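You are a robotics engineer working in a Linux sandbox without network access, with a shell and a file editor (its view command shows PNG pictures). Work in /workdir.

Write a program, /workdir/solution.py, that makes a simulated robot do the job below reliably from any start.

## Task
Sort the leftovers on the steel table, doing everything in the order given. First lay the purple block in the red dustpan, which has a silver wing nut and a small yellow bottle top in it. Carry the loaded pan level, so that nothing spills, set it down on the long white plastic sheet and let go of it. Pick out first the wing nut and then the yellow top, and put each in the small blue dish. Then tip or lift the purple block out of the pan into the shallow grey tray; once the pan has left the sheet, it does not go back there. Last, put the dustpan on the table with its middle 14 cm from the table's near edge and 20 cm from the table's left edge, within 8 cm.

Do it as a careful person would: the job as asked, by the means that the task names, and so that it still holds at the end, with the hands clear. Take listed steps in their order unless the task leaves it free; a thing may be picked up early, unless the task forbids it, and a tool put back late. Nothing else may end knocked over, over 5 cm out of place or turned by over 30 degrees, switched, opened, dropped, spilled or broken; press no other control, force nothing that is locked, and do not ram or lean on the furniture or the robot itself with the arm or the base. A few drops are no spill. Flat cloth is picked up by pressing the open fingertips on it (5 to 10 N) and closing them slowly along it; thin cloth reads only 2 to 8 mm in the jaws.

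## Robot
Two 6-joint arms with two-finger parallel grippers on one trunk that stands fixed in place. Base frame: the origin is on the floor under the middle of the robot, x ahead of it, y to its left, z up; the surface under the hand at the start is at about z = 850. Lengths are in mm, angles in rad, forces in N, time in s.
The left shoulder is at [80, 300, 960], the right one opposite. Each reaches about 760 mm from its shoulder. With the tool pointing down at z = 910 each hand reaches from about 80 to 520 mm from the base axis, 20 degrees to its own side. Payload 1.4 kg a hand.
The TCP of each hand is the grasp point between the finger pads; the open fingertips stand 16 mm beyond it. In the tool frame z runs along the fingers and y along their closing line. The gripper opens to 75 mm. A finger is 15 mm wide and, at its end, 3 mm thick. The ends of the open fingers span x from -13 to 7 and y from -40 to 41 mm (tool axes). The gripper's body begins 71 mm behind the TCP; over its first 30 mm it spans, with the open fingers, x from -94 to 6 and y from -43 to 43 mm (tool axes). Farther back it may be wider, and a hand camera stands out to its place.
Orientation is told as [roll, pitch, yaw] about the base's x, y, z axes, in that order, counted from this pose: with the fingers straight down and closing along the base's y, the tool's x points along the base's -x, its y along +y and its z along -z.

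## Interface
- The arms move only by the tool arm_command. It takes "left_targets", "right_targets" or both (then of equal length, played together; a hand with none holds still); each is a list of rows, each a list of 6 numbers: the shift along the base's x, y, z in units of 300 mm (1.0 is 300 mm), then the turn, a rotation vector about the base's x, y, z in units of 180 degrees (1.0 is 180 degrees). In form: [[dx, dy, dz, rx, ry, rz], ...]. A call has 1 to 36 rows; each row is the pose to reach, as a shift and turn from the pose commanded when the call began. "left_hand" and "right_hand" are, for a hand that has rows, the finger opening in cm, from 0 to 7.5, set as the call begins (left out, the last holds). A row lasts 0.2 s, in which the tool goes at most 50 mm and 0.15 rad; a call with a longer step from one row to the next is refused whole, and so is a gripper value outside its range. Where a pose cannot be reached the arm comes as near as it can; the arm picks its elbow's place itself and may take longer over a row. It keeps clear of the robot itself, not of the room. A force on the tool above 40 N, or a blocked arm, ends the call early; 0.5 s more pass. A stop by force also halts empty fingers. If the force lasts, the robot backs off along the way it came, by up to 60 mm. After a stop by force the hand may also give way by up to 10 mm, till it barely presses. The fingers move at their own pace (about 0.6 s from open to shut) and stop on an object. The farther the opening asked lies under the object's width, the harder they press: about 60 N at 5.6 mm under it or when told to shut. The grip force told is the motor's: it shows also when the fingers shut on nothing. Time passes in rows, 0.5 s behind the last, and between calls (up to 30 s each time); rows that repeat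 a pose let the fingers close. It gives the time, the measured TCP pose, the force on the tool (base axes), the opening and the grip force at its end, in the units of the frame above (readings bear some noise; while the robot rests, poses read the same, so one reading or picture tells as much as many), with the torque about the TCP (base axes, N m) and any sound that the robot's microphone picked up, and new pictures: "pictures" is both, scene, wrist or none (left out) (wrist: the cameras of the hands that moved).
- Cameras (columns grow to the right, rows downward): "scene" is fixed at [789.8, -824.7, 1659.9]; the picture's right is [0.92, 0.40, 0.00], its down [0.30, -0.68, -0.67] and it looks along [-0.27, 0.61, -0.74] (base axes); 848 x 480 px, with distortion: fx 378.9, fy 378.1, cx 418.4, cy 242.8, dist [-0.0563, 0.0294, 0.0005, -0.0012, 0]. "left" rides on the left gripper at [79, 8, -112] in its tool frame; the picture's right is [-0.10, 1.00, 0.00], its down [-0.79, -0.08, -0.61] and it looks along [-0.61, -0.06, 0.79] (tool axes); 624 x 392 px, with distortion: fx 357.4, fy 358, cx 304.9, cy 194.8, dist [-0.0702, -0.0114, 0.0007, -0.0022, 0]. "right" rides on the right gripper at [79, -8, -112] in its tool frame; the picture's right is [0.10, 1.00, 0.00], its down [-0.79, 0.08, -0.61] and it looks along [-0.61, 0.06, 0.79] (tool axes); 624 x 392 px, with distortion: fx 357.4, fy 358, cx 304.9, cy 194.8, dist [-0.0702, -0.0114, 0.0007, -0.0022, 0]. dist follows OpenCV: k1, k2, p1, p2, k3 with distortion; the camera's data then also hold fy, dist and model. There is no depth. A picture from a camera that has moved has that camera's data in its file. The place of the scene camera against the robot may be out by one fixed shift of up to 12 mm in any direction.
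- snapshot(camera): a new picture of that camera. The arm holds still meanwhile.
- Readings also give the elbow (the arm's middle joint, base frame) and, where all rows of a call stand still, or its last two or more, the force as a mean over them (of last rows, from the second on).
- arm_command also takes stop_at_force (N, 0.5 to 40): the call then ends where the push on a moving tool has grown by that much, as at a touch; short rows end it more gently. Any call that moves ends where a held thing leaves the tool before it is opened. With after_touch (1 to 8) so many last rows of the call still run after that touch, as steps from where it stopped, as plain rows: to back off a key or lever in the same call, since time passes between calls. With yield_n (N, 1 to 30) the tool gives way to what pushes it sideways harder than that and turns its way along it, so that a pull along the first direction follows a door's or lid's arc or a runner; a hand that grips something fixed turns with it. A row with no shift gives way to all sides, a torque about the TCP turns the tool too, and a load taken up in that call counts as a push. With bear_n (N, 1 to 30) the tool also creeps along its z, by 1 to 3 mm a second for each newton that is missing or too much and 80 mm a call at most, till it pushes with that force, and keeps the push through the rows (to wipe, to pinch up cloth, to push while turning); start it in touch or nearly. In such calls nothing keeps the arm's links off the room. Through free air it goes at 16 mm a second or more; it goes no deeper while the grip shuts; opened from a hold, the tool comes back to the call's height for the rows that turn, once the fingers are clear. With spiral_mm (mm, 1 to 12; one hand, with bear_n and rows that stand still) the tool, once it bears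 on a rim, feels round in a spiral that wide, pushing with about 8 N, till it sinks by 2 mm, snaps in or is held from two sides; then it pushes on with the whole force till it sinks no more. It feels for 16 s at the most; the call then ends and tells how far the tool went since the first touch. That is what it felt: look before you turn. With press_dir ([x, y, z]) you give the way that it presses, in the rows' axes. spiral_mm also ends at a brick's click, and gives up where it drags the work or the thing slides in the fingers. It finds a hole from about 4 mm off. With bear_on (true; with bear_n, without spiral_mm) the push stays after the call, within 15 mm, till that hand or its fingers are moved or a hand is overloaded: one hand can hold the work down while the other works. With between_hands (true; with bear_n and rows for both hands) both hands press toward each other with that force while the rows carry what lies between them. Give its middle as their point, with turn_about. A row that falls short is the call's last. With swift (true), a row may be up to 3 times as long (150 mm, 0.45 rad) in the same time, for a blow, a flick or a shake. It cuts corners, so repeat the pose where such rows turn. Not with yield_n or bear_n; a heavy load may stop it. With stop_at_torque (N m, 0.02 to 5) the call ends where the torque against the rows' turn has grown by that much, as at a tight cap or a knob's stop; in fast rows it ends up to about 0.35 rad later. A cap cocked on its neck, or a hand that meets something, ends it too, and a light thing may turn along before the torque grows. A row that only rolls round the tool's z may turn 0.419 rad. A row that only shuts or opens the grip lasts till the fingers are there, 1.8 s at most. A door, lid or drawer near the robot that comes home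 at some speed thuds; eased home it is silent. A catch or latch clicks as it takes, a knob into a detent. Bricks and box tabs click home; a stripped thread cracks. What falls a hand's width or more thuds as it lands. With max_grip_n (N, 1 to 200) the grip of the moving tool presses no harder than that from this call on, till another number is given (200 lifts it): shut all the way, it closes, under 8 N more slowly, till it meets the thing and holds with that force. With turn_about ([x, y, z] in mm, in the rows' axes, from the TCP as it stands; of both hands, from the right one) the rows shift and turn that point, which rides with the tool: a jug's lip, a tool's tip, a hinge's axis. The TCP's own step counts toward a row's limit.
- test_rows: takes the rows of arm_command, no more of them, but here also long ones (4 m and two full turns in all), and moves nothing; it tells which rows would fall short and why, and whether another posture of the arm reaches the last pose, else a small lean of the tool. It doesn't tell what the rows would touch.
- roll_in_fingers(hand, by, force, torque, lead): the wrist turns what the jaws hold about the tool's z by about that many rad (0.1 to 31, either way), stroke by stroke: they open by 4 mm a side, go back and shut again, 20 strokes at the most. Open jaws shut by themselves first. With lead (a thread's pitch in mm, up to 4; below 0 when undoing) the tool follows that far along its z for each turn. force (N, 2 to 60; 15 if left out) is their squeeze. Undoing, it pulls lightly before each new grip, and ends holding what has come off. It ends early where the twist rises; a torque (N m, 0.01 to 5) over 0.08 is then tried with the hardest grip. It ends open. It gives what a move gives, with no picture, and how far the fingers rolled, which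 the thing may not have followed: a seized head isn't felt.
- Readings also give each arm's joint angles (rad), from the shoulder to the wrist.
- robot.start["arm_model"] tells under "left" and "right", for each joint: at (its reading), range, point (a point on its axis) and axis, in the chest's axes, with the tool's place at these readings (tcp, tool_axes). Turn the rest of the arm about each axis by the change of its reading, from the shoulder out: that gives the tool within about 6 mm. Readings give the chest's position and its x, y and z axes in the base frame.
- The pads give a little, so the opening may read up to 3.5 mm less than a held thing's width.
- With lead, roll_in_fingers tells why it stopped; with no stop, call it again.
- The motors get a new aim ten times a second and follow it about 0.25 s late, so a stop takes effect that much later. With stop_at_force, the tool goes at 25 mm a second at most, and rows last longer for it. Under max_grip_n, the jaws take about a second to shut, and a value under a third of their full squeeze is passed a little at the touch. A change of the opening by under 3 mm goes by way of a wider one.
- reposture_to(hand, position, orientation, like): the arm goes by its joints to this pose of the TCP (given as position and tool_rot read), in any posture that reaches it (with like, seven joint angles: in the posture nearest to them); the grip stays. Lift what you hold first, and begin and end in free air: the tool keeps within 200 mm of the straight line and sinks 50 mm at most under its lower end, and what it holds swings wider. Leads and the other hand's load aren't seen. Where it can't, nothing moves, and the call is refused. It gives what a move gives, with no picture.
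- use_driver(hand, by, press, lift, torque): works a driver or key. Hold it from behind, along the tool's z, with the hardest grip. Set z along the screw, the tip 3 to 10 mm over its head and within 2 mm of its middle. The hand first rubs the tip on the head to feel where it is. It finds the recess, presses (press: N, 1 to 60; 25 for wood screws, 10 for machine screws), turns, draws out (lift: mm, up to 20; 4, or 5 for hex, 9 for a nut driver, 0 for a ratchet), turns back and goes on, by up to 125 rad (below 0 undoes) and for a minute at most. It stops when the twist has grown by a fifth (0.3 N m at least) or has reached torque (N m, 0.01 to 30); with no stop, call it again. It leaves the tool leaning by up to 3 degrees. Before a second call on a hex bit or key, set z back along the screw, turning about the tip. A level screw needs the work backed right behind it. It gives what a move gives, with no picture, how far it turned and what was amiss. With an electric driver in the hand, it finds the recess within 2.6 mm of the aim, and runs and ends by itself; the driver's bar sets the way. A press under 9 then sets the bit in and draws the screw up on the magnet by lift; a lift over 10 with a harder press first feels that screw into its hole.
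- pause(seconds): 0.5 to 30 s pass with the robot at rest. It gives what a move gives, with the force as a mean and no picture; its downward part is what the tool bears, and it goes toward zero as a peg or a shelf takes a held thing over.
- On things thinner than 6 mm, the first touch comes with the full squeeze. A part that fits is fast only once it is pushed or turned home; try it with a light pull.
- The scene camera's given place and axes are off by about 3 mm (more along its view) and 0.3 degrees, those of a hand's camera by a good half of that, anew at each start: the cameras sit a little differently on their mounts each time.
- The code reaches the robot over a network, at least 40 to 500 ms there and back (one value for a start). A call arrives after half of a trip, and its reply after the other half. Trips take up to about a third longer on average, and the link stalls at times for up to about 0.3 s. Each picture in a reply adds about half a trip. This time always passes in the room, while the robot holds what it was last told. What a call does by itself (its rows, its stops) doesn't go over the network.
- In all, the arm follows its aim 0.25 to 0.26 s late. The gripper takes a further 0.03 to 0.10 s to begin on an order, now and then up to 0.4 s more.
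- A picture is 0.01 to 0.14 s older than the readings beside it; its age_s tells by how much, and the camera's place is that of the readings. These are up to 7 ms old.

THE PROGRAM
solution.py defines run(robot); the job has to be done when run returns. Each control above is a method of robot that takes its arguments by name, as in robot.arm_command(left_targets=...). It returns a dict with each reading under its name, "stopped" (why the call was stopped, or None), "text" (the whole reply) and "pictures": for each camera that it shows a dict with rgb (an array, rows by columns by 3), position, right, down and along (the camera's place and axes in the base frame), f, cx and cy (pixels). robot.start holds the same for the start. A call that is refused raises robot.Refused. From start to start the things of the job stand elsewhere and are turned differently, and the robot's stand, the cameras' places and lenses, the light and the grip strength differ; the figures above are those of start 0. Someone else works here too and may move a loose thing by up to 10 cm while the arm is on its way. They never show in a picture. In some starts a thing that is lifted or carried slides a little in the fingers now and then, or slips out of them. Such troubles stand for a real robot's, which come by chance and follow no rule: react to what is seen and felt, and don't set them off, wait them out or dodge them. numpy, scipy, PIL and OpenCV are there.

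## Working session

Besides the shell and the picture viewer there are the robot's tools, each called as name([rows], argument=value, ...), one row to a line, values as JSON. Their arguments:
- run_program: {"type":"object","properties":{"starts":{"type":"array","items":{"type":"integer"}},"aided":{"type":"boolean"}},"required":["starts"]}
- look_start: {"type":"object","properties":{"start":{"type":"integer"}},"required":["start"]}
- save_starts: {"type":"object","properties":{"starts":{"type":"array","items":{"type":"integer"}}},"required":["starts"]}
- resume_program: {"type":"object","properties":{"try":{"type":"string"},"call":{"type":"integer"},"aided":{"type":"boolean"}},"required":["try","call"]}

Start 0 reads:
t: 0.0
left_position: [397.2, 297.8, 887.3]
left_tool_rot: [-0.005, -0.002, -0.011]
left_wrist_force: [-0.7, -0.2, 0.3]
left_torque: [0.01, 0.03, 0.02]
left_finger_gap: 75.0
left_grasp_force: 0.2
left_joint angles: [0.005, 0.464, 0.0, 1.621, 1.054, 1.566, -0.005]
left_elbow: [197.8, 299.0, 1195.9]
right_position: [398.8, -301.1, 886.1]
right_tool_rot: [0.005, -0.009, -0.002]
right_wrist_force: [1.0, 0.1, -0.5]
right_torque: [0.0, 0.02, -0.01]
right_finger_gap: 75.0
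right_grasp_force: 0.1
right_joint angles: [-0.005, 0.464, 0.0, 1.627, 1.044, 1.566, -0.003]
right_elbow: [197.8, -301.2, 1195.9]
chest position: [-0.1, 0.0, 960.2]
chest axes: [[1.0, 0.0, 0.0], [0.0, 1.0, 0.0], [0.0, 0.0, 1.0]]
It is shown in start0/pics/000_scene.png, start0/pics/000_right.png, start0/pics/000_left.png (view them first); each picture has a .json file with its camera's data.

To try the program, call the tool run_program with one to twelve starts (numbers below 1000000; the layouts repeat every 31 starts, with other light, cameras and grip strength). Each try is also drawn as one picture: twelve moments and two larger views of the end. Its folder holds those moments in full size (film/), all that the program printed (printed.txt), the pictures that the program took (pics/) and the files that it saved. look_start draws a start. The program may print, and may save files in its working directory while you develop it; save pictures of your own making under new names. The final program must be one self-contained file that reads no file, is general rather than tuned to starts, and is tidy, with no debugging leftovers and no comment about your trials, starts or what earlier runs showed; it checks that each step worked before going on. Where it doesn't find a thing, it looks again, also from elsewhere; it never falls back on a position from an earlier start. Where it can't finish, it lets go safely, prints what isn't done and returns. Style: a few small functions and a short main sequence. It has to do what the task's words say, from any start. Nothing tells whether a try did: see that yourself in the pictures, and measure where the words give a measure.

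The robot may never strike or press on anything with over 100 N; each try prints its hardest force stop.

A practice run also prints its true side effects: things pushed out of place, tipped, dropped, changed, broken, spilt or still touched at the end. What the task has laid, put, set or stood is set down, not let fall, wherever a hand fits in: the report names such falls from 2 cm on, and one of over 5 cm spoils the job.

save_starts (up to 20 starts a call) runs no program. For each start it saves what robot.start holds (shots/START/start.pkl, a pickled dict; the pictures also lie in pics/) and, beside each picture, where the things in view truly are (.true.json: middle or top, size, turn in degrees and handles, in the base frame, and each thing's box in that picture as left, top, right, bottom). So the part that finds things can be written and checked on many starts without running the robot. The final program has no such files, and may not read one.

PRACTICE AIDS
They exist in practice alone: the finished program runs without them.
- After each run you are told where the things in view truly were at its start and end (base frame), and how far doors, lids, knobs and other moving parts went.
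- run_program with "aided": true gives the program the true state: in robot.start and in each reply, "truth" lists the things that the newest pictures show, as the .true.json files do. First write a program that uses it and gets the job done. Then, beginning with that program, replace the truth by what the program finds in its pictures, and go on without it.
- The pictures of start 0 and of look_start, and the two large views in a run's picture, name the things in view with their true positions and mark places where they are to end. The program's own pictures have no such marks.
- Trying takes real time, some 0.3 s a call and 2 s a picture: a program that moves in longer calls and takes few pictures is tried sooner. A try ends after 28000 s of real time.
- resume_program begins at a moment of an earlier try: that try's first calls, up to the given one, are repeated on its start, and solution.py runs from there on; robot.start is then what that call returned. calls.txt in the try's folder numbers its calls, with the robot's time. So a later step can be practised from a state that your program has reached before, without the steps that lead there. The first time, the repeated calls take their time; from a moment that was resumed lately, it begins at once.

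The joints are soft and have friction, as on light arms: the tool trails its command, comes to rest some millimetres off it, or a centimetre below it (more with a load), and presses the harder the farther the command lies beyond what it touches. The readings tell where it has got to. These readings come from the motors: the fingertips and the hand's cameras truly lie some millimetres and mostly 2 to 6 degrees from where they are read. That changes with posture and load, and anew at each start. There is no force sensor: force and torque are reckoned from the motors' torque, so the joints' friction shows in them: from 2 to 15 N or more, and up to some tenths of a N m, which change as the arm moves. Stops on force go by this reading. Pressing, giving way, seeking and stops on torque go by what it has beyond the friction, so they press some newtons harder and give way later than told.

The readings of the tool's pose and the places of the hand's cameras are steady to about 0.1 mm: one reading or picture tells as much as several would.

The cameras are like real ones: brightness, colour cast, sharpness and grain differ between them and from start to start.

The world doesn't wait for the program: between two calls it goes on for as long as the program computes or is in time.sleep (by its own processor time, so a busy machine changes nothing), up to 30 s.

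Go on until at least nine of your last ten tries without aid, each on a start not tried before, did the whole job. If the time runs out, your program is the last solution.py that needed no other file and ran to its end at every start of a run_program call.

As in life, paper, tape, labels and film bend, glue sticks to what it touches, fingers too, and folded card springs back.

```bash
cd /workdir; ls -laR . | head -50; cat start0/pics/*.json; nproc; free -g; python3 -c "import cv2, numpy, scipy; print(cv2.__version__, numpy.__version__, scipy.__version__)"; pip list 2>/dev/null
```

```text
.:
total 16
drwxr-xr-x  4 agent agent 4096 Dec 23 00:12 .
drwxr-xr-x 22 root  root  4096 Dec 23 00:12 ..
drwxr-xr-x  2 agent agent 4096 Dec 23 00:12 pics
drwxr-xr-x  3 agent agent 4096 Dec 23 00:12 start0

./pics:
total 8
drwxr-xr-x 2 agent agent 4096 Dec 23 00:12 .
drwxr-xr-x 4 agent agent 4096 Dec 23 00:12 ..

./start0:
total 12
drwxr-xr-x 3 agent agent 4096 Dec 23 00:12 .
drwxr-xr-x 4 agent agent 4096 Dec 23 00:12 ..
drwxr-xr-x 2 agent agent 4096 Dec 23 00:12 pics

./start0/pics:
total 1320
drwxr-xr-x 2 agent agent   4096 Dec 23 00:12 .
drwxr-xr-x 3 agent agent   4096 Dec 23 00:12 ..
-rw-r--r-- 1 agent agent    278 Jan  1  1970 000_left.json
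-rw-r--r-- 1 agent agent 316239 Jan  1  1970 000_left.png
-rw-r--r-- 1 agent agent    275 Jan  1  1970 000_right.json
-rw-r--r-- 1 agent agent 357260 Jan  1  1970 000_right.png
-rw-r--r-- 1 agent agent    275 Jan  1  1970 000_scene.json
-rw-r--r-- 1 agent agent 648663 Jan  1  1970 000_scene.png
{"position": [318.7, 306.8, 1000.1], "right": [0.1075, 0.9942, -0.0055], "down": [0.7853, -0.0815, 0.6138], "along": [0.6097, -0.0703, -0.7895], "f": 357.4, "cx": 304.9, "cy": 194.8, "fy": 358.0, "dist": [-0.0702, -0.0114, 0.0007, -0.0022, 0], "model": "radial", "age_s": 0.043}{"position": [318.5, -309.9, 997.5], "right": [-0.0961, 0.9953, 0.0036], "down": [0.7816, 0.0732, 0.6193], "along": [0.6162, 0.0623, -0.785], "f": 357.4, "cx": 304.9, "cy": 194.8, "fy": 358.0, "dist": [-0.0702, -0.0114, 0.0007, -0.0022, 0], "model": "radial", "age_s": 0.056}{"position": [789.8, -824.7, 1659.9], "right": [0.9171, 0.3988, 0.0], "down": [0.2968, -0.6826, -0.6678], "along": [-0.2663, 0.6125, -0.7443], "f": 378.9, "cx": 418.4, "cy": 242.8, "fy": 378.1, "dist": [-0.0563, 0.0294, 0.0005, -0.0012, 0], "model": "radial", "age_s": 0.074}2
               total        used        free      shared  buff/cache   available
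Mem:               3           0           3           0           0           3
Swap:              0           0           0
4.12.0 2.3.5 1.16.1
```

View /workdir/start0/pics/000_scene.png

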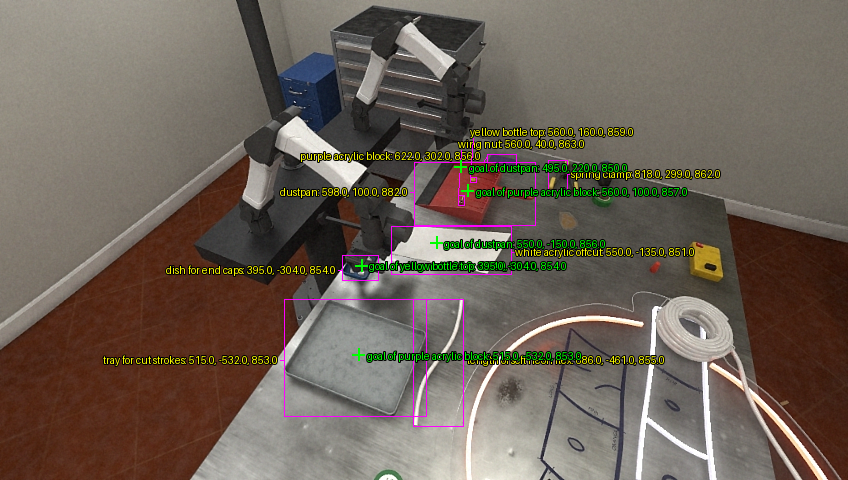

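View /workdir/start0/pics/000_right.png

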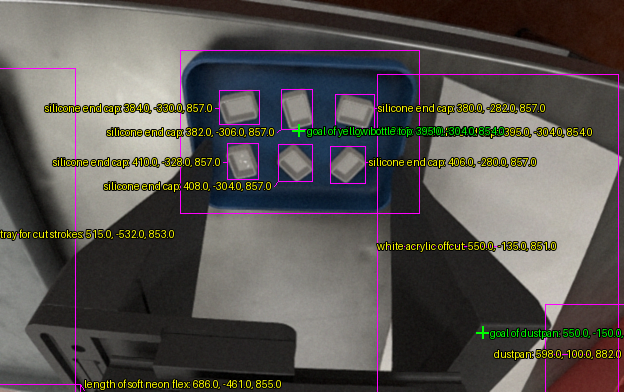

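View /workdir/start0/pics/000_left.png

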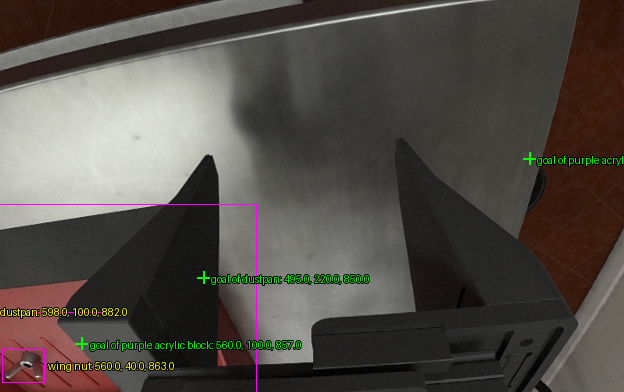

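save_starts(starts=[0,1,2,3,4,5,6,7,8,9,10,11,12,13,14,15,16,17,18,19])

```text
shots/0: start.pkl, pics/000_scene.true.json, pics/000_right.true.json, pics/000_left.true.json
shots/1: start.pkl, pics/000_scene.true.json, pics/000_right.true.json, pics/000_left.true.json
shots/2: start.pkl, pics/000_scene.true.json, pics/000_right.true.json, pics/000_left.true.json
shots/3: start.pkl, pics/000_scene.true.json, pics/000_right.true.json, pics/000_left.true.json
shots/4: start.pkl, pics/000_scene.true.json, pics/000_right.true.json, pics/000_left.true.json
shots/5: start.pkl, pics/000_scene.true.json, pics/000_right.true.json, pics/000_left.true.json
shots/6: start.pkl, pics/000_scene.true.json, pics/000_right.true.json, pics/000_left.true.json
shots/7: start.pkl, pics/000_scene.true.json, pics/000_right.true.json, pics/000_left.true.json
shots/8: start.pkl, pics/000_scene.true.json, pics/000_right.true.json, pics/000_left.true.json
shots/9: start.pkl, pics/000_scene.true.json, pics/000_right.true.json, pics/000_left.true.json
shots/10: start.pkl, pics/000_scene.true.json, pics/000_right.true.json, pics/000_left.true.json
shots/11: start.pkl, pics/000_scene.true.json, pics/000_right.true.json, pics/000_left.true.json
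shots/12: start.pkl, pics/000_scene.true.json, pics/000_right.true.json, pics/000_left.true.json
shots/13: start.pkl, pics/000_scene.true.json, pics/000_right.true.json, pics/000_left.true.json
shots/14: start.pkl, pics/000_scene.true.json, pics/000_right.true.json, pics/000_left.true.json
shots/15: start.pkl, pics/000_scene.true.json, pics/000_right.true.json, pics/000_left.true.json
shots/16: start.pkl, pics/000_scene.true.json, pics/000_right.true.json, pics/000_left.true.json
shots/17: start.pkl, pics/000_scene.true.json, pics/000_right.true.json, pics/000_left.true.json
shots/18: start.pkl, pics/000_scene.true.json, pics/000_right.true.json, pics/000_left.true.json
shots/19: start.pkl, pics/000_scene.true.json, pics/000_right.true.json, pics/000_left.true.json
```

```bash
cd /workdir; ls -R shots/0; cat shots/0/pics/000_scene.true.json; echo; cat shots/0/pics/000_right.true.json; echo; python3 -c "
import pickle
d=pickle.load(open('shots/0/start.pkl','rb'))
for k,v in d.items():
    if k!='pictures': print(k,repr(v))
for k,v in d['pictures'].items(): print(k,{a:(b if a!='rgb' else (b.shape,b.dtype)) for a,b in v.items()})
"
```

```text
shots/0:
pics
start.pkl

shots/0/pics:
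000_left.json
000_left.png
000_left.true.json
000_right.json
000_right.png
000_right.true.json
000_scene.json
000_scene.png
000_scene.true.json
{"time_s": 0.0, "things": [{"name": "purple acrylic block", "centre": [622.0, 302.0, 856.0], "size": [90.0, 50.0, 12.0], "yaw": -179.0, "tilt": 0, "foot_top_z": [850.0, 862.0], "box": [487, 154, 516, 170]}, {"name": "dustpan", "centre": [598.0, 100.0, 882.0], "size": [343.0, 245.0, 64.0], "yaw": 180.0, "tilt": 0, "foot_top_z": [850.0, 914.0], "handles": [[717.0, 100.0, 899.0]], "box": [414, 162, 535, 225]}, {"name": "white acrylic offcut", "centre": [550.0, -135.0, 851.0], "size": [224.0, 376.0, 3.0], "yaw": 90.0, "tilt": 0, "foot_top_z": [850.0, 853.0], "box": [391, 226, 511, 274]}, {"name": "wing nut", "centre": [560.0, 40.0, 863.0], "size": [38.0, 12.0, 19.0], "yaw": 90.0, "tilt": 0, "foot_top_z": [854.0, 873.0], "box": [458, 195, 464, 205]}, {"name": "dish for end caps", "top": [395.0, -304.0, 854.0], "size": [76.0, 56.0], "yaw": 95.0, "box": [342, 255, 378, 280]}, {"name": "yellow bottle top", "centre": [560.0, 160.0, 859.0], "size": [19.0, 18.0, 11.0], "yaw": 90.0, "tilt": 0, "foot_top_z": [854.0, 865.0], "box": [470, 177, 476, 182]}, {"name": "tray for cut strokes", "top": [515.0, -532.0, 853.0], "size": [180.0, 240.0], "yaw": -87.0, "box": [284, 299, 426, 416]}, {"name": "bare back strip of the steel table", "top": [495.0, -550.0, 850.0], "size": [1700.0, 250.0], "yaw": 90.0}, {"name": "silicone end cap", "centre": [408.0, -304.0, 857.0], "size": [10.0, 14.0, 7.0], "yaw": 138.0, "tilt": 0, "foot_top_z": [854.0, 861.0]}, {"name": "silicone end cap", "centre": [382.0, -306.0, 857.0], "size": [10.0, 14.0, 7.0], "yaw": 112.0, "tilt": 0, "foot_top_z": [854.0, 861.0]}, {"name": "silicone end cap", "centre": [406.0, -280.0, 857.0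], "size": [10.0, 14.0, 7.0], "yaw": -121.0, "tilt": 0, "foot_top_z": [854.0, 861.0]}, {"name": "silicone end cap", "centre": [380.0, -282.0, 857.0], "size": [10.0, 14.0, 7.0], "yaw": 173.0, "tilt": 0, "foot_top_z": [854.0, 861.0]}, {"name": "silicone end cap", "centre": [410.0, -328.0, 857.0], "size": [10.0, 14.0, 7.0], "yaw": 110.0, "tilt": 0, "foot_top_z": [854.0, 861.0]}, {"name": "silicone end cap", "centre": [384.0, -330.0, 857.0], "size": [10.0, 14.0, 7.0], "yaw": -160.0, "tilt": 0, "foot_top_z": [854.0, 861.0]}, {"name": "length of soft neon flex", "centre": [686.0, -461.0, 855.0], "corners": [[680.0, -300.0, 855.0], [695.0, -620.0, 855.0], [695.0, -620.0, 855.0], [680.0, -300.0, 855.0]], "top_z": 855.0, "box": [413, 299, 463, 426]}, {"name": "spring clamp", "centre": [818.0, 299.0, 862.0], "size": [152.0, 43.0, 23.0], "yaw": 95.0, "tilt": 2, "foot_top_z": [849.0, 876.0], "handles": [[843.0, 265.0, 861.0]], "box": [548, 160, 567, 190]}]}
{"time_s": 0.0, "things": [{"name": "purple acrylic block", "centre": [622.0, 302.0, 856.0], "size": [90.0, 50.0, 12.0], "yaw": -179.0, "tilt": 0, "foot_top_z": [850.0, 862.0]}, {"name": "dustpan", "centre": [598.0, 100.0, 882.0], "size": [343.0, 245.0, 64.0], "yaw": 180.0, "tilt": 0, "foot_top_z": [850.0, 914.0], "handles": [[717.0, 100.0, 899.0]], "box": [545, 304, 636, 407]}, {"name": "white acrylic offcut", "centre": [550.0, -135.0, 851.0], "size": [224.0, 376.0, 3.0], "yaw": 90.0, "tilt": 0, "foot_top_z": [850.0, 853.0], "box": [377, 74, 618, 418]}, {"name": "wing nut", "centre": [560.0, 40.0, 863.0], "size": [38.0, 12.0, 19.0], "yaw": 90.0, "tilt": 0, "foot_top_z": [854.0, 873.0]}, {"name": "dish for end caps", "top": [395.0, -304.0, 854.0], "size": [76.0, 56.0], "yaw": 95.0, "box": [180, 50, 419, 213]}, {"name": "yellow bottle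 top", "centre": [560.0, 160.0, 859.0], "size": [19.0, 18.0, 11.0], "yaw": 90.0, "tilt": 0, "foot_top_z": [854.0, 865.0]}, {"name": "tray for cut strokes", "top": [515.0, -532.0, 853.0], "size": [180.0, 240.0], "yaw": -87.0, "box": [-30, 68, 75, 398]}, {"name": "bare back strip of the steel table", "top": [495.0, -550.0, 850.0], "size": [1700.0, 250.0], "yaw": 90.0}, {"name": "silicone end cap", "centre": [408.0, -304.0, 857.0], "size": [10.0, 14.0, 7.0], "yaw": 138.0, "tilt": 0, "foot_top_z": [854.0, 861.0], "box": [278, 144, 312, 181]}, {"name": "silicone end cap", "centre": [382.0, -306.0, 857.0], "size": [10.0, 14.0, 7.0], "yaw": 112.0, "tilt": 0, "foot_top_z": [854.0, 861.0], "box": [281, 89, 312, 129]}, {"name": "silicone end cap", "centre": [406.0, -280.0, 857.0], "size": [10.0, 14.0, 7.0], "yaw": -121.0, "tilt": 0, "foot_top_z": [854.0, 861.0], "box": [330, 146, 365, 183]}, {"name": "silicone end cap", "centre": [380.0, -282.0, 857.0], "size": [10.0, 14.0, 7.0], "yaw": 173.0, "tilt": 0, "foot_top_z": [854.0, 861.0], "box": [335, 94, 374, 128]}, {"name": "silicone end cap", "centre": [410.0, -328.0, 857.0], "size": [10.0, 14.0, 7.0], "yaw": 110.0, "tilt": 0, "foot_top_z": [854.0, 861.0], "box": [227, 143, 258, 179]}, {"name": "silicone end cap", "centre": [384.0, -330.0, 857.0], "size": [10.0, 14.0, 7.0], "yaw": -160.0, "tilt": 0, "foot_top_z": [854.0, 861.0], "box": [219, 90, 259, 124]}, {"name": "length of soft neon flex", "centre": [686.0, -461.0, 855.0], "corners": [[680.0, -300.0, 855.0], [695.0, -620.0, 855.0], [695.0, -620.0, 855.0], [680.0, -300.0, 855.0]], "top_z": 855.0, "box": [-22, 384, 80, 404]}, {"name": "spring clamp", "centre": [818.0, 299.0, 862.0], "size": [152.0, 43.0, 23.0], "yaw": 95.0, "tilt": 2, "foot_top_z": [849.0, 876.0], "handles": [[843.0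, 265.0, 861.0]]}]}
stopped None
text 't: 0.0\nleft_position: [397.2, 297.8, 887.3]\nleft_tool_rot: [-0.005, -0.002, -0.011]\nleft_wrist_force: [-0.7, -0.2, 0.3]\nleft_torque: [0.01, 0.03, 0.02]\nleft_finger_gap: 75.0\nleft_grasp_force: 0.2\nleft_joint angles: [0.005, 0.464, 0.0, 1.621, 1.054, 1.566, -0.005]\nleft_elbow: [197.8, 299.0, 1195.9]\nright_position: [398.8, -301.1, 886.1]\nright_tool_rot: [0.005, -0.009, -0.002]\nright_wrist_force: [1.0, 0.1, -0.5]\nright_torque: [0.0, 0.02, -0.01]\nright_finger_gap: 75.0\nright_grasp_force: 0.1\nright_joint angles: [-0.005, 0.464, 0.0, 1.627, 1.044, 1.566, -0.003]\nright_elbow: [197.8, -301.2, 1195.9]\nchest position: [-0.1, 0.0, 960.2]\nchest axes: [[1.0, 0.0, 0.0], [0.0, 1.0, 0.0], [0.0, 0.0, 1.0]]'
t 0.0
left_position [397.2, 297.8, 887.3]
left_tool_rot [-0.005, -0.002, -0.011]
left_wrist_force [-0.7, -0.2, 0.3]
left_torque [0.01, 0.03, 0.02]
left_finger_gap 75.0
left_grasp_force 0.2
left_joint angles [0.005, 0.464, 0.0, 1.621, 1.054, 1.566, -0.005]
left_elbow [197.8, 299.0, 1195.9]
right_position [398.8, -301.1, 886.1]
right_tool_rot [0.005, -0.009, -0.002]
right_wrist_force [1.0, 0.1, -0.5]
right_torque [0.0, 0.02, -0.01]
right_finger_gap 75.0
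right_grasp_force 0.1
right_joint angles [-0.005, 0.464, 0.0, 1.627, 1.044, 1.566, -0.003]
right_elbow [197.8, -301.2, 1195.9]
chest position [-0.1, 0.0, 960.2]
chest axes [[1.0, 0.0, 0.0], [0.0, 1.0, 0.0], [0.0, 0.0, 1.0]]
arm_model {'left': {'at': [0.00524, 0.46373, 0.0, 1.62193, 1.05453, 1.56573, -0.00471], 'range': [[-2.58309, 3.01942], [-1.53589, 2.05949], [0.0, 0.0], [0.03491, 3.05433], [-1.53589, 1.53589], [0.03491, 3.10669], [-2.05949, 2.05949]], 'point': [[60.0, 300.0, -40.9], [80.0, 299.9, 0.0], [80.0, 299.9, 0.0], [198.1, 299.3, 236.1], [440.9, 298.0, 167.7], [480.5, 297.8, 93.8], [441.0, 297.8, 58.4]], 'axis': [[0.0, 0.0, -1.0], [0.0052, 1.0, 0.0], [0.0, 0.0, 0.0], [0.0052, 1.0, 0.0], [0.0052, 1.0, 0.0], [1.0, -0.0052, 0.0015], [-0.0014, 0.005, 1.0]], 'slides': [False, False, False, False, False, False, False], 'tcp': [397.2, 297.6, -72.6], 'tool_axes': [[-1.0, 0.0099, -0.0015], [0.0099, 0.9999, -0.005], [0.0014, -0.005, -1.0]]}, 'right': {'at': [-0.00524, 0.46356, 0.0, 1.62612, 1.04301, 1.56573, -0.00419], 'range': [[-2.58309, 3.01942], [-1.53589, 2.05949], [0.0, 0.0], [0.03491, 3.05433], [-1.53589, 1.53589], [0.03491, 3.10669], [-2.05949, 2.05949]], 'point': [[60.0, -300.0, -40.9], [80.0, -300.1, 0.0], [80.0, -300.1, 0.0], [198.0, -300.7, 236.1], [440.5, -302.0, 166.7], [480.7, -302.2, 93.1], [441.5, -301.8, 57.4]], 'axis': [[0.0, 0.0, 1.0], [0.0052, 1.0, 0.0], [0.0, 0.0, 0.0], [0.0052, 1.0, 0.0], [0.0052, 1.0, 0.0], [-0.9999, 0.0052, -0.0088], [0.0089, 0.0051, -0.9999]], 'slides': [False, False, False, False, False, False, False], 'tcp': [398.7, -301.1, -74.0], 'tool_axes': [[-1.0, 0.0011, -0.0089], [0.001, 1.0, 0.0051], [0.0089, 0.0051, -0.9999]]}}
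scene {'position': array([ 789.8, -824.7, 1659.9]), 'right': array([0.9171, 0.3988, 0.    ]), 'down': array([ 0.2968, -0.6826, -0.6678]), 'along': array([-0.2663,  0.6125, -0.7443]), 'f': 378.9, 'cx': 418.4, 'cy': 242.8, 'fy': 378.1, 'dist': array([-0.0563,  0.0294,  0.0005, -0.0012,  0.    ]), 'model': 'radial', 'age_s': 0.074, 'rgb': ((480, 848, 3), dtype('uint8'))}
right {'position': array([ 318.5, -309.9,  997.5]), 'right': array([-0.0961,  0.9953,  0.0036]), 'down': array([0.7816, 0.0732, 0.6193]), 'along': array([ 0.6162,  0.0623, -0.785 ]), 'f': 357.4, 'cx': 304.9, 'cy': 194.8, 'fy': 358.0, 'dist': array([-0.0702, -0.0114,  0.0007, -0.0022,  0.    ]), 'model': 'radial', 'age_s': 0.056, 'rgb': ((392, 624, 3), dtype('uint8'))}
left {'position': array([ 318.7,  306.8, 1000.1]), 'right': array([ 0.1075,  0.9942, -0.0055]), 'down': array([ 0.7853, -0.0815,  0.6138]), 'along': array([ 0.6097, -0.0703, -0.7895]), 'f': 357.4, 'cx': 304.9, 'cy': 194.8, 'fy': 358.0, 'dist': array([-0.0702, -0.0114,  0.0007, -0.0022,  0.    ]), 'model': 'radial', 'age_s': 0.043, 'rgb': ((392, 624, 3), dtype('uint8'))}
```

View /workdir/shots/0/pics/000_scene.png

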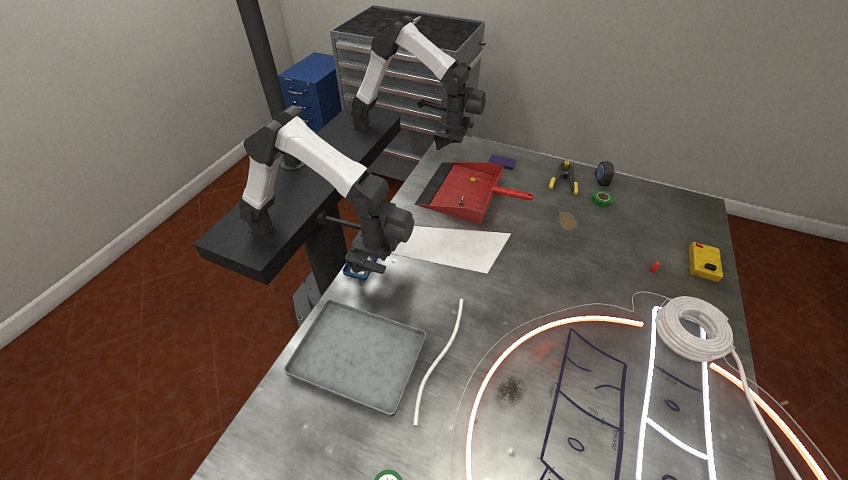

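```bash
cd /workdir; cat > /tmp/v.py <<'E'
import json,pickle,numpy as np
for s in range(20):
    t={x['name']:x for x in json.load(open(f'shots/{s}/pics/000_scene.true.json'))['things']}
    d=pickle.load(open(f'shots/{s}/start.pkl','rb'))
    out=f'{s:2d} '
    for n,a in [('purple acrylic block','blk'),('dustpan','pan'),('white acrylic offcut','sh'),('wing nut','nut'),('yellow bottle top','top'),('dish for end caps','dish'),('tray for cut strokes','tray'),('bare back strip of the steel table','strip')]:
        if n in t:
            x=t[n]; c=x.get('centre',x.get('top'))
            out+=f"{a}({c[0]:.0f},{c[1]:.0f},{c[2]:.0f},{x['yaw']:.0f}) "
        else: out+=a+'(-) '
    print(out)
    print('    ',d['pictures']['scene']['position'],d['pictures']['scene']['along'],d['pictures']['scene']['f'],d['left_position'],d['right_position'],d['chest position'], t['dustpan']['size'],t['purple acrylic block']['size'] if 'purple acrylic block' in t else None, sorted(set(t)-{'purple acrylic block','dustpan','white acrylic offcut','wing nut','yellow bottle top','dish for end caps','tray for cut strokes','bare back strip of the steel table'}))
E
python3 /tmp/v.py
python3 -c "
from PIL import Image
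W=Image.new('RGB',(848*2,480*3))
for i,s in enumerate([1,2,3,4,5,6]):
    W.paste(Image.open(f'shots/{s}/pics/000_scene.png'),((i%2)*848,(i//2)*480))
W.save('/tmp/m.png')"
```

```text
 0 blk(622,302,856,-179) pan(598,100,882,180) sh(550,-135,851,90) nut(560,40,863,90) top(560,160,859,90) dish(395,-304,854,95) tray(515,-532,853,-87) strip(495,-550,850,90) 
     [ 789.8 -824.7 1659.9] [-0.2663  0.6125 -0.7443] 378.9 [397.2, 297.8, 887.3] [398.8, -301.1, 886.1] [-0.1, 0.0, 960.2] [343.0, 245.0, 64.0] [90.0, 50.0, 12.0] ['length of soft neon flex', 'silicone end cap', 'spring clamp']
 1 blk(408,333,856,-179) pan(598,150,882,180) sh(550,-85,851,90) nut(560,90,863,90) top(560,210,859,90) dish(398,-414,854,-47) tray(570,-380,853,-180) strip(495,-500,850,90) 
     [ 113.8 -669.5 1673. ] [ 0.3751  0.5815 -0.7219] 466.8 [397.6, 300.2, 884.9] [393.6, -297.4, 884.5] [0.0, 0.1, 960.0] [343.0, 245.0, 64.0] [90.0, 50.0, 12.0] ['length of soft neon flex', 'silicone end cap', 'spring clamp']
 2 blk(505,325,856,-177) pan(598,150,882,180) sh(550,-85,851,90) nut(560,90,863,90) top(560,210,859,90) dish(398,-269,854,-57) tray(570,-380,853,-180) strip(495,-500,850,90) 
     [ 879.5  805.5 1564.4] [-0.4057 -0.693  -0.596 ] 616.6 [307.3, 557.1, 889.3] [399.8, -302.1, 885.9] [-0.1, 0.0, 960.0] [343.0, 245.0, 64.0] [90.0, 50.0, 12.0] ['length of soft neon flex', 'silicone end cap']
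 3 blk(579,336,856,58) pan(598,150,882,180) sh(550,-85,851,90) nut(560,90,863,90) top(560,210,859,90) dish(385,-274,854,-89) tray(570,-380,853,-180) strip(495,-500,850,90) 
     [ 950.4  677.3 1686.1] [-0.4196 -0.5609 -0.7137] 616.6 [306.7, 556.0, 889.0] [398.4, -300.3, 885.5] [-0.1, -0.1, 960.0] [343.0, 245.0, 64.0] [90.0, 50.0, 12.0] ['length of soft neon flex', 'silicone end cap']
 4 blk(552,334,856,-98) pan(598,150,882,180) sh(550,-85,851,90) nut(560,90,863,90) top(560,210,859,90) dish(405,-248,854,-177) tray(570,-380,853,-180) strip(495,-500,850,90) 
     [1220.5  270.6 1713.8] [-0.6553 -0.2865 -0.6989] 616.6 [305.8, 557.5, 888.5] [398.2, -301.3, 885.4] [-0.1, 0.1, 960.1] [343.0, 245.0, 64.0] [90.0, 50.0, 12.0] ['length of soft neon flex', 'silicone end cap']
 5 blk(531,384,856,-8) pan(648,200,882,180) sh(600,-35,851,90) nut(610,140,863,90) top(610,260,859,90) dish(443,-348,854,176) tray(620,-330,853,-180) strip(545,-450,850,90) 
     [  323.3 -1045.8  1820.9] [ 0.1622  0.7521 -0.6387] 616.6 [291.6, 568.9, 890.0] [398.8, -298.8, 886.3] [0.0, -0.1, 960.0] [343.0, 245.0, 64.0] [90.0, 50.0, 12.0] ['length of soft neon flex', 'silicone end cap']
 6 blk(487,294,856,86) pan(648,100,882,180) sh(600,-135,851,90) nut(610,40,863,90) top(610,160,859,90) dish(441,-383,854,48) tray(620,-430,853,-180) strip(545,-550,850,90) 
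     [ 678.5 -711.2 1778.6] [-0.0951  0.5519 -0.8285] 393.8 [331.4, 531.4, 892.5] [396.4, -302.8, 884.4] [-0.1, -0.2, 960.0] [343.0, 245.0, 64.0] [90.0, 50.0, 12.0] ['length of soft neon flex', 'silicone end cap']
 7 blk(539,346,856,-152) pan(598,150,882,180) sh(550,-85,851,90) nut(560,90,863,90) top(560,210,859,90) dish(407,-389,854,114) tray(570,-380,853,-180) strip(495,-500,850,90) 
     [1179.5  588.  1550.2] [-0.6815 -0.4715 -0.5597] 616.6 [312.0, 552.0, 888.7] [397.4, -297.3, 886.0] [0.1, 0.0, 960.0] [343.0, 245.0, 64.0] [90.0, 50.0, 12.0] ['length of soft neon flex', 'silicone end cap']
 8 blk(550,348,856,25) pan(598,150,882,180) sh(550,-85,851,90) nut(560,90,863,90) top(560,210,859,90) dish(401,-406,854,173) tray(570,-380,853,-180) strip(495,-500,850,90) 
     [ 865.6 -642.5 1705. ] [-0.3588  0.5238 -0.7726] 404.6 [313.4, 550.5, 888.0] [399.6, -299.5, 886.2] [0.0, 0.0, 960.1] [343.0, 245.0, 64.0] [90.0, 50.0, 12.0] ['length of soft neon flex', 'silicone end cap']
 9 blk(482,403,856,-120) pan(648,200,882,180) sh(600,-35,851,90) nut(610,140,863,90) top(610,260,859,90) dish(446,-218,854,-126) tray(620,-330,853,-180) strip(545,-450,850,90) 
     [1203.8  163.2 1799.2] [-0.6089 -0.1394 -0.7809] 616.6 [284.4, 573.9, 899.6] [396.9, -300.4, 884.2] [-0.0, 0.1, 960.1] [343.0, 245.0, 64.0] [90.0, 50.0, 12.0] ['length of soft neon flex', 'silicone end cap']
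10 blk(523,351,856,95) pan(598,150,882,180) sh(550,-85,851,90) nut(560,90,863,90) top(560,210,859,90) dish(400,-270,854,-48) tray(514,-500,853,-9) strip(495,-500,850,90) 
     [ 783.5  676.5 1789.4] [-0.3017 -0.5451 -0.7822] 616.6 [312.9, 550.1, 888.0] [398.0, -301.4, 885.3] [-0.2, -0.2, 960.1] [343.0, 245.0, 64.0] [90.0, 50.0, 12.0] ['length of soft neon flex', 'silicone end cap']
11 blk(583,300,856,-96) pan(648,100,882,180) sh(550,-150,851,91) nut(610,40,863,90) top(610,160,859,90) dish(437,-360,854,9) tray(620,-430,853,-180) strip(545,-550,850,90) 
     [1311.9  118.6 1553.5] [-0.7723 -0.2085 -0.6001] 616.6 [396.0, 298.2, 886.8] [398.1, -297.3, 885.8] [-0.1, -0.1, 960.0] [343.0, 245.0, 64.0] [90.0, 50.0, 12.0] ['length of soft neon flex', 'silicone end cap']
12 blk(670,301,856,2) pan(648,100,882,180) sh(600,-135,851,90) nut(610,40,863,90) top(610,160,859,90) dish(448,-437,854,72) tray(620,-430,853,-180) strip(545,-550,850,90) 
     [1306.   -89.8 1591. ] [-0.777   0.0051 -0.6294] 616.6 [399.2, 303.3, 884.9] [397.7, -303.0, 884.7] [0.1, -0.2, 960.0] [343.0, 245.0, 64.0] [90.0, 50.0, 12.0] ['length of soft neon flex', 'silicone end cap']
13 blk(504,324,856,-15) pan(598,150,882,180) sh(550,-85,851,90) nut(560,90,863,90) top(560,210,859,90) dish(407,-398,854,-108) tray(570,-380,853,-180) strip(495,-500,850,90) 
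     [1126.3   10.6 1831.9] [-0.5902 -0.0607 -0.805 ] 616.6 [314.0, 549.7, 889.5] [397.3, -300.3, 885.6] [-0.1, -0.1, 960.0] [343.0, 245.0, 64.0] [90.0, 50.0, 12.0] ['length of soft neon flex', 'silicone end cap']
14 blk(455,343,856,-59) pan(598,150,882,180) sh(550,-85,851,90) nut(560,90,863,90) top(560,210,859,90) dish(403,-261,854,12) tray(570,-380,853,-180) strip(495,-500,850,90) 
     [ 755.6  818.5 1607.8] [-0.3173 -0.6843 -0.6565] 616.6 [305.9, 557.9, 890.1] [398.0, -300.4, 885.3] [-0.1, 0.1, 960.1] [343.0, 245.0, 64.0] [90.0, 50.0, 12.0] ['length of soft neon flex', 'silicone end cap']
15 blk(480,402,856,-37) pan(648,200,882,180) sh(600,-35,851,90) nut(610,140,863,90) top(610,260,859,90) dish(442,-273,854,-144) tray(620,-330,853,-180) strip(545,-450,850,90) 
     [ 477.5  749.1 1775.1] [-0.0032 -0.5826 -0.8127] 579.0 [287.1, 573.0, 891.2] [397.1, -297.2, 885.9] [0.1, 0.0, 960.2] [343.0, 245.0, 64.0] [90.0, 50.0, 12.0] ['length of soft neon flex', 'silicone end cap']
16 blk(498,394,856,-6) pan(648,200,882,180) sh(600,-35,851,90) nut(610,140,863,90) top(610,260,859,90) dish(447,-292,854,-169) tray(620,-330,853,-180) strip(545,-450,850,90) 
     [1095.9  500.2 1764.6] [-0.5248 -0.4033 -0.7496] 616.6 [288.5, 571.5, 890.5] [398.7, -298.4, 885.8] [-0.0, 0.1, 960.0] [343.0, 245.0, 64.0] [90.0, 50.0, 12.0] ['length of soft neon flex', 'silicone end cap']
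17 blk(498,402,856,126) pan(548,200,882,180) sh(500,-35,851,90) nut(510,140,863,90) top(510,260,859,90) dish(361,-233,854,-83) tray(446,-458,853,78) strip(445,-450,850,90) 
     [1365.3  -79.4 1551.2] [-0.8465  0.013  -0.5323] 616.6 [287.1, 578.4, 891.5] [398.2, -298.3, 885.9] [-0.0, -0.0, 960.0] [343.0, 245.0, 64.0] [90.0, 50.0, 12.0] ['length of soft neon flex', 'silicone end cap', 'solder reel']
18 blk(581,358,856,-121) pan(648,150,882,180) sh(600,-85,851,90) nut(610,90,863,90) top(610,210,859,90) dish(439,-340,854,92) tray(611,-413,853,4) strip(545,-500,850,90) 
     [1464.3  -81.  1558.8] [-0.8433  0.0021 -0.5375] 616.6 [312.8, 550.5, 888.3] [398.0, -297.5, 885.4] [-0.0, 0.2, 960.0] [343.0, 245.0, 64.0] [90.0, 50.0, 12.0] ['length of soft neon flex', 'silicone end cap']
19 blk(567,345,856,104) pan(648,150,882,180) sh(600,-85,851,90) nut(610,90,863,90) top(610,210,859,90) dish(463,-309,854,-90) tray(620,-380,853,-180) strip(545,-500,850,90) 
     [1226.5 -850.4 1869.7] [-0.4793  0.5567 -0.6785] 607.2 [310.1, 554.3, 887.9] [396.6, -302.8, 884.7] [-0.1, -0.0, 960.0] [343.0, 245.0, 64.0] [90.0, 50.0, 12.0] ['length of soft neon flex', 'silicone end cap']
```

View /tmp/m.png

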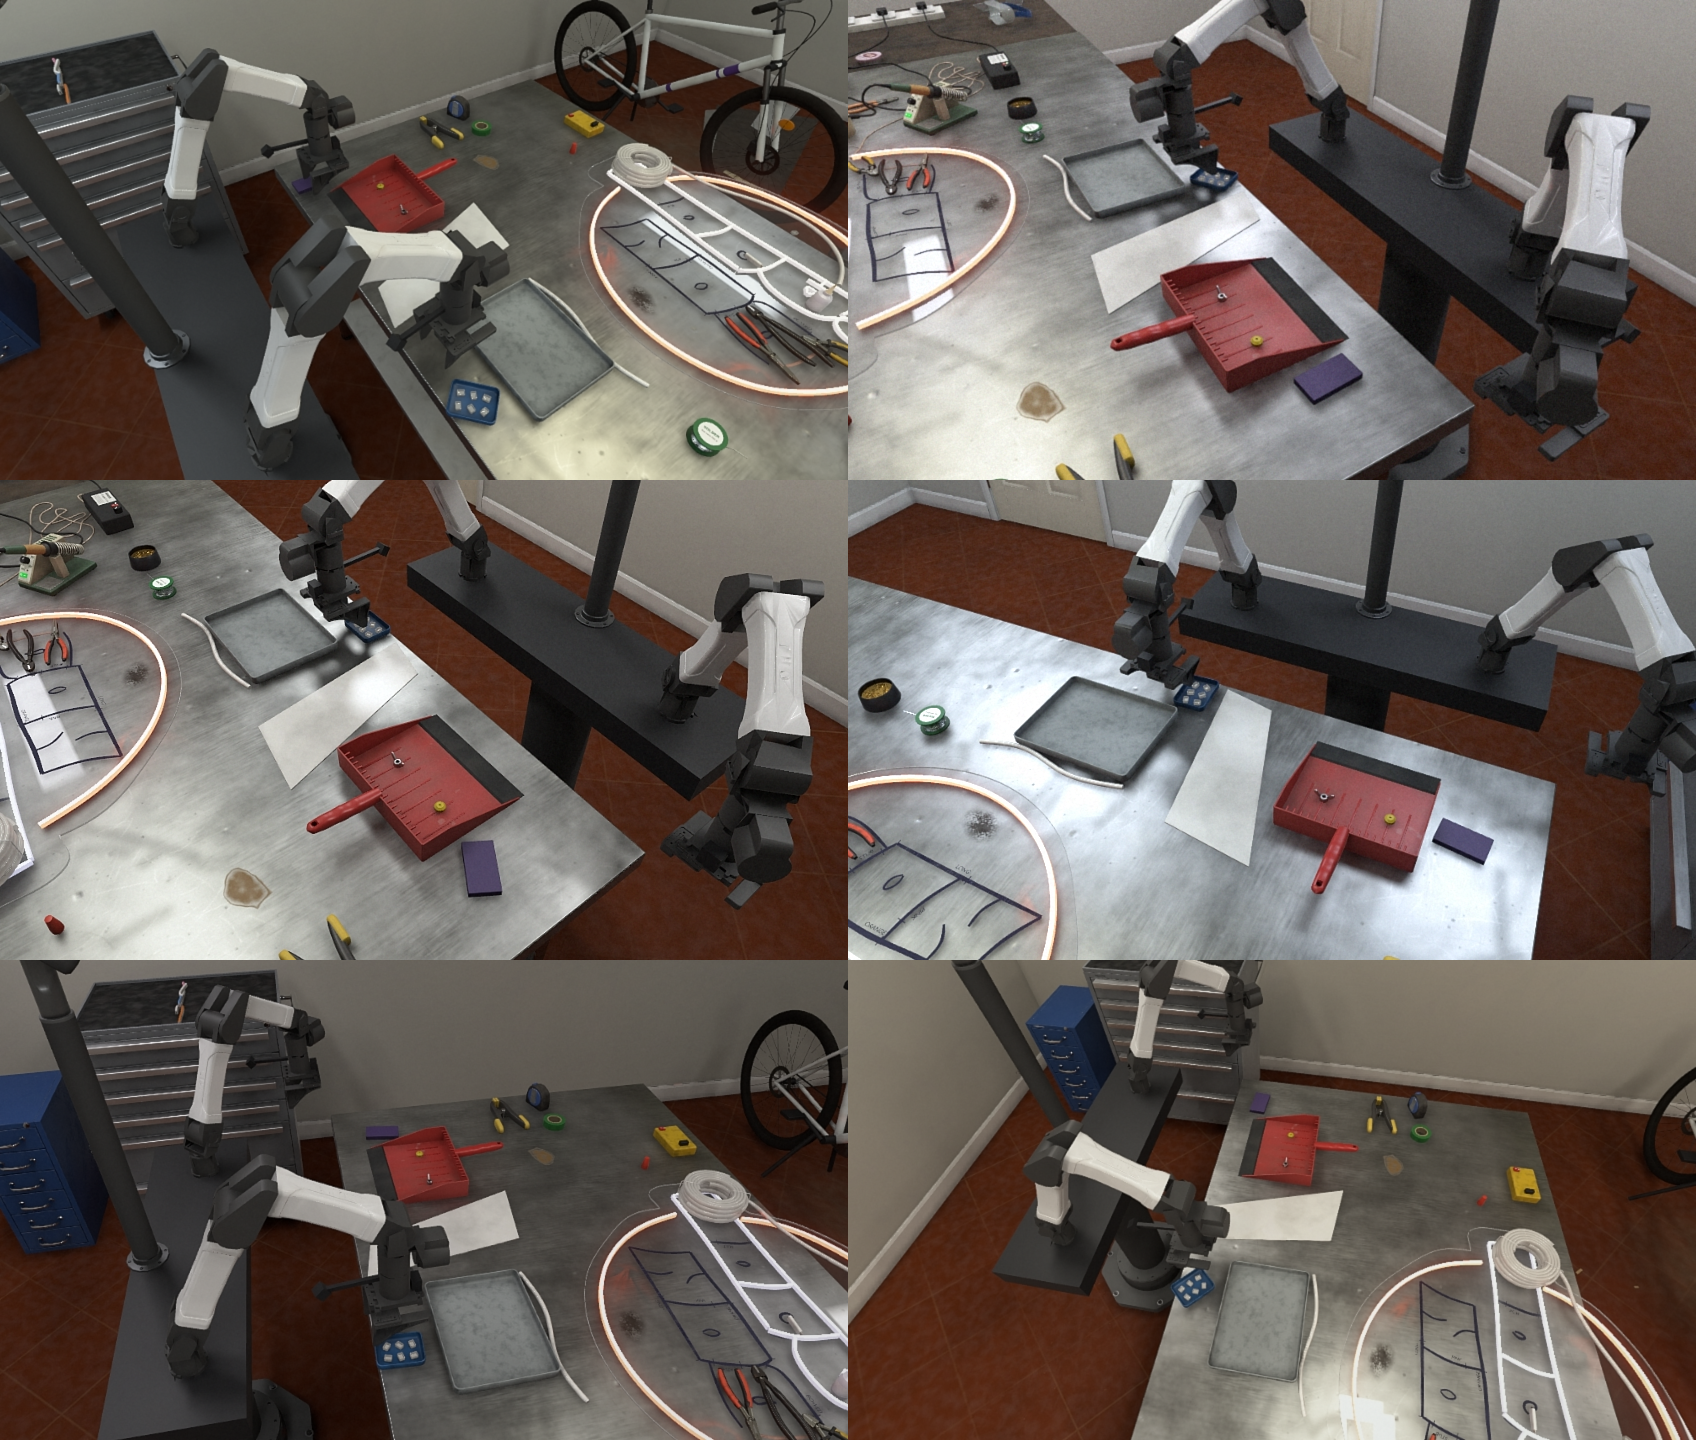

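save_starts(starts=[20,21,22,23,24,25,26,27,28,29,30,31,32,33,34,35,36,37,38,39])

```text
shots/20: start.pkl, pics/000_scene.true.json, pics/000_right.true.json, pics/000_left.true.json
shots/21: start.pkl, pics/000_scene.true.json, pics/000_right.true.json, pics/000_left.true.json
shots/22: start.pkl, pics/000_scene.true.json, pics/000_right.true.json, pics/000_left.true.json
shots/23: start.pkl, pics/000_scene.true.json, pics/000_right.true.json, pics/000_left.true.json
shots/24: start.pkl, pics/000_scene.true.json, pics/000_right.true.json, pics/000_left.true.json
shots/25: start.pkl, pics/000_scene.true.json, pics/000_right.true.json, pics/000_left.true.json
shots/26: start.pkl, pics/000_scene.true.json, pics/000_right.true.json, pics/000_left.true.json
shots/27: start.pkl, pics/000_scene.true.json, pics/000_right.true.json, pics/000_left.true.json
shots/28: start.pkl, pics/000_scene.true.json, pics/000_right.true.json, pics/000_left.true.json
shots/29: start.pkl, pics/000_scene.true.json, pics/000_right.true.json, pics/000_left.true.json
shots/30: start.pkl, pics/000_scene.true.json, pics/000_right.true.json, pics/000_left.true.json
shots/31: start.pkl, pics/000_scene.true.json, pics/000_right.true.json, pics/000_left.true.json
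shots/32: start.pkl, pics/000_scene.true.json, pics/000_right.true.json, pics/000_left.true.json
shots/33: start.pkl, pics/000_scene.true.json, pics/000_right.true.json, pics/000_left.true.json
shots/34: start.pkl, pics/000_scene.true.json, pics/000_right.true.json, pics/000_left.true.json
shots/35: start.pkl, pics/000_scene.true.json, pics/000_right.true.json, pics/000_left.true.json
shots/36: start.pkl, pics/000_scene.true.json, pics/000_right.true.json, pics/000_left.true.json
shots/37: start.pkl, pics/000_scene.true.json, pics/000_right.true.json, pics/000_left.true.json
shots/38: start.pkl, pics/000_scene.true.json, pics/000_right.true.json, pics/000_left.true.json
shots/39: start.pkl, pics/000_scene.true.json, pics/000_right.true.json, pics/000_left.true.json
```

look_start(start=4)

```text
t: 0.0
left_position: [305.8, 557.5, 888.5]
left_tool_rot: [0.014, 0.0, 0.002]
left_wrist_force: [-0.2, -0.1, -0.2]
left_torque: [0.05, 0.0, -0.03]
left_finger_gap: 75.0
left_grasp_force: 0.2
left_joint angles: [-0.723, 0.48, 0.0, 1.593, 1.059, 1.581, -0.721]
left_elbow: [166.2, 394.0, 1194.0]
right_position: [398.2, -301.3, 885.4]
right_tool_rot: [0.004, -0.005, 0.0]
right_wrist_force: [-0.1, -0.9, 0.6]
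right_torque: [0.03, 0.0, -0.03]
right_finger_gap: 75.0
right_grasp_force: 0.2
right_joint angles: [-0.005, 0.466, 0.0, 1.627, 1.044, 1.567, -0.005]
right_elbow: [198.8, -301.2, 1196.1]
chest position: [-0.1, 0.1, 960.1]
chest axes: [[1.0, 0.0, 0.0], [0.0, 1.0, 0.0], [0.0, 0.0, 1.0]]
pictures: runs/003_start4/pics/000_scene.png, runs/003_start4/pics/000_right.png, runs/003_start4/pics/000_left.png
```

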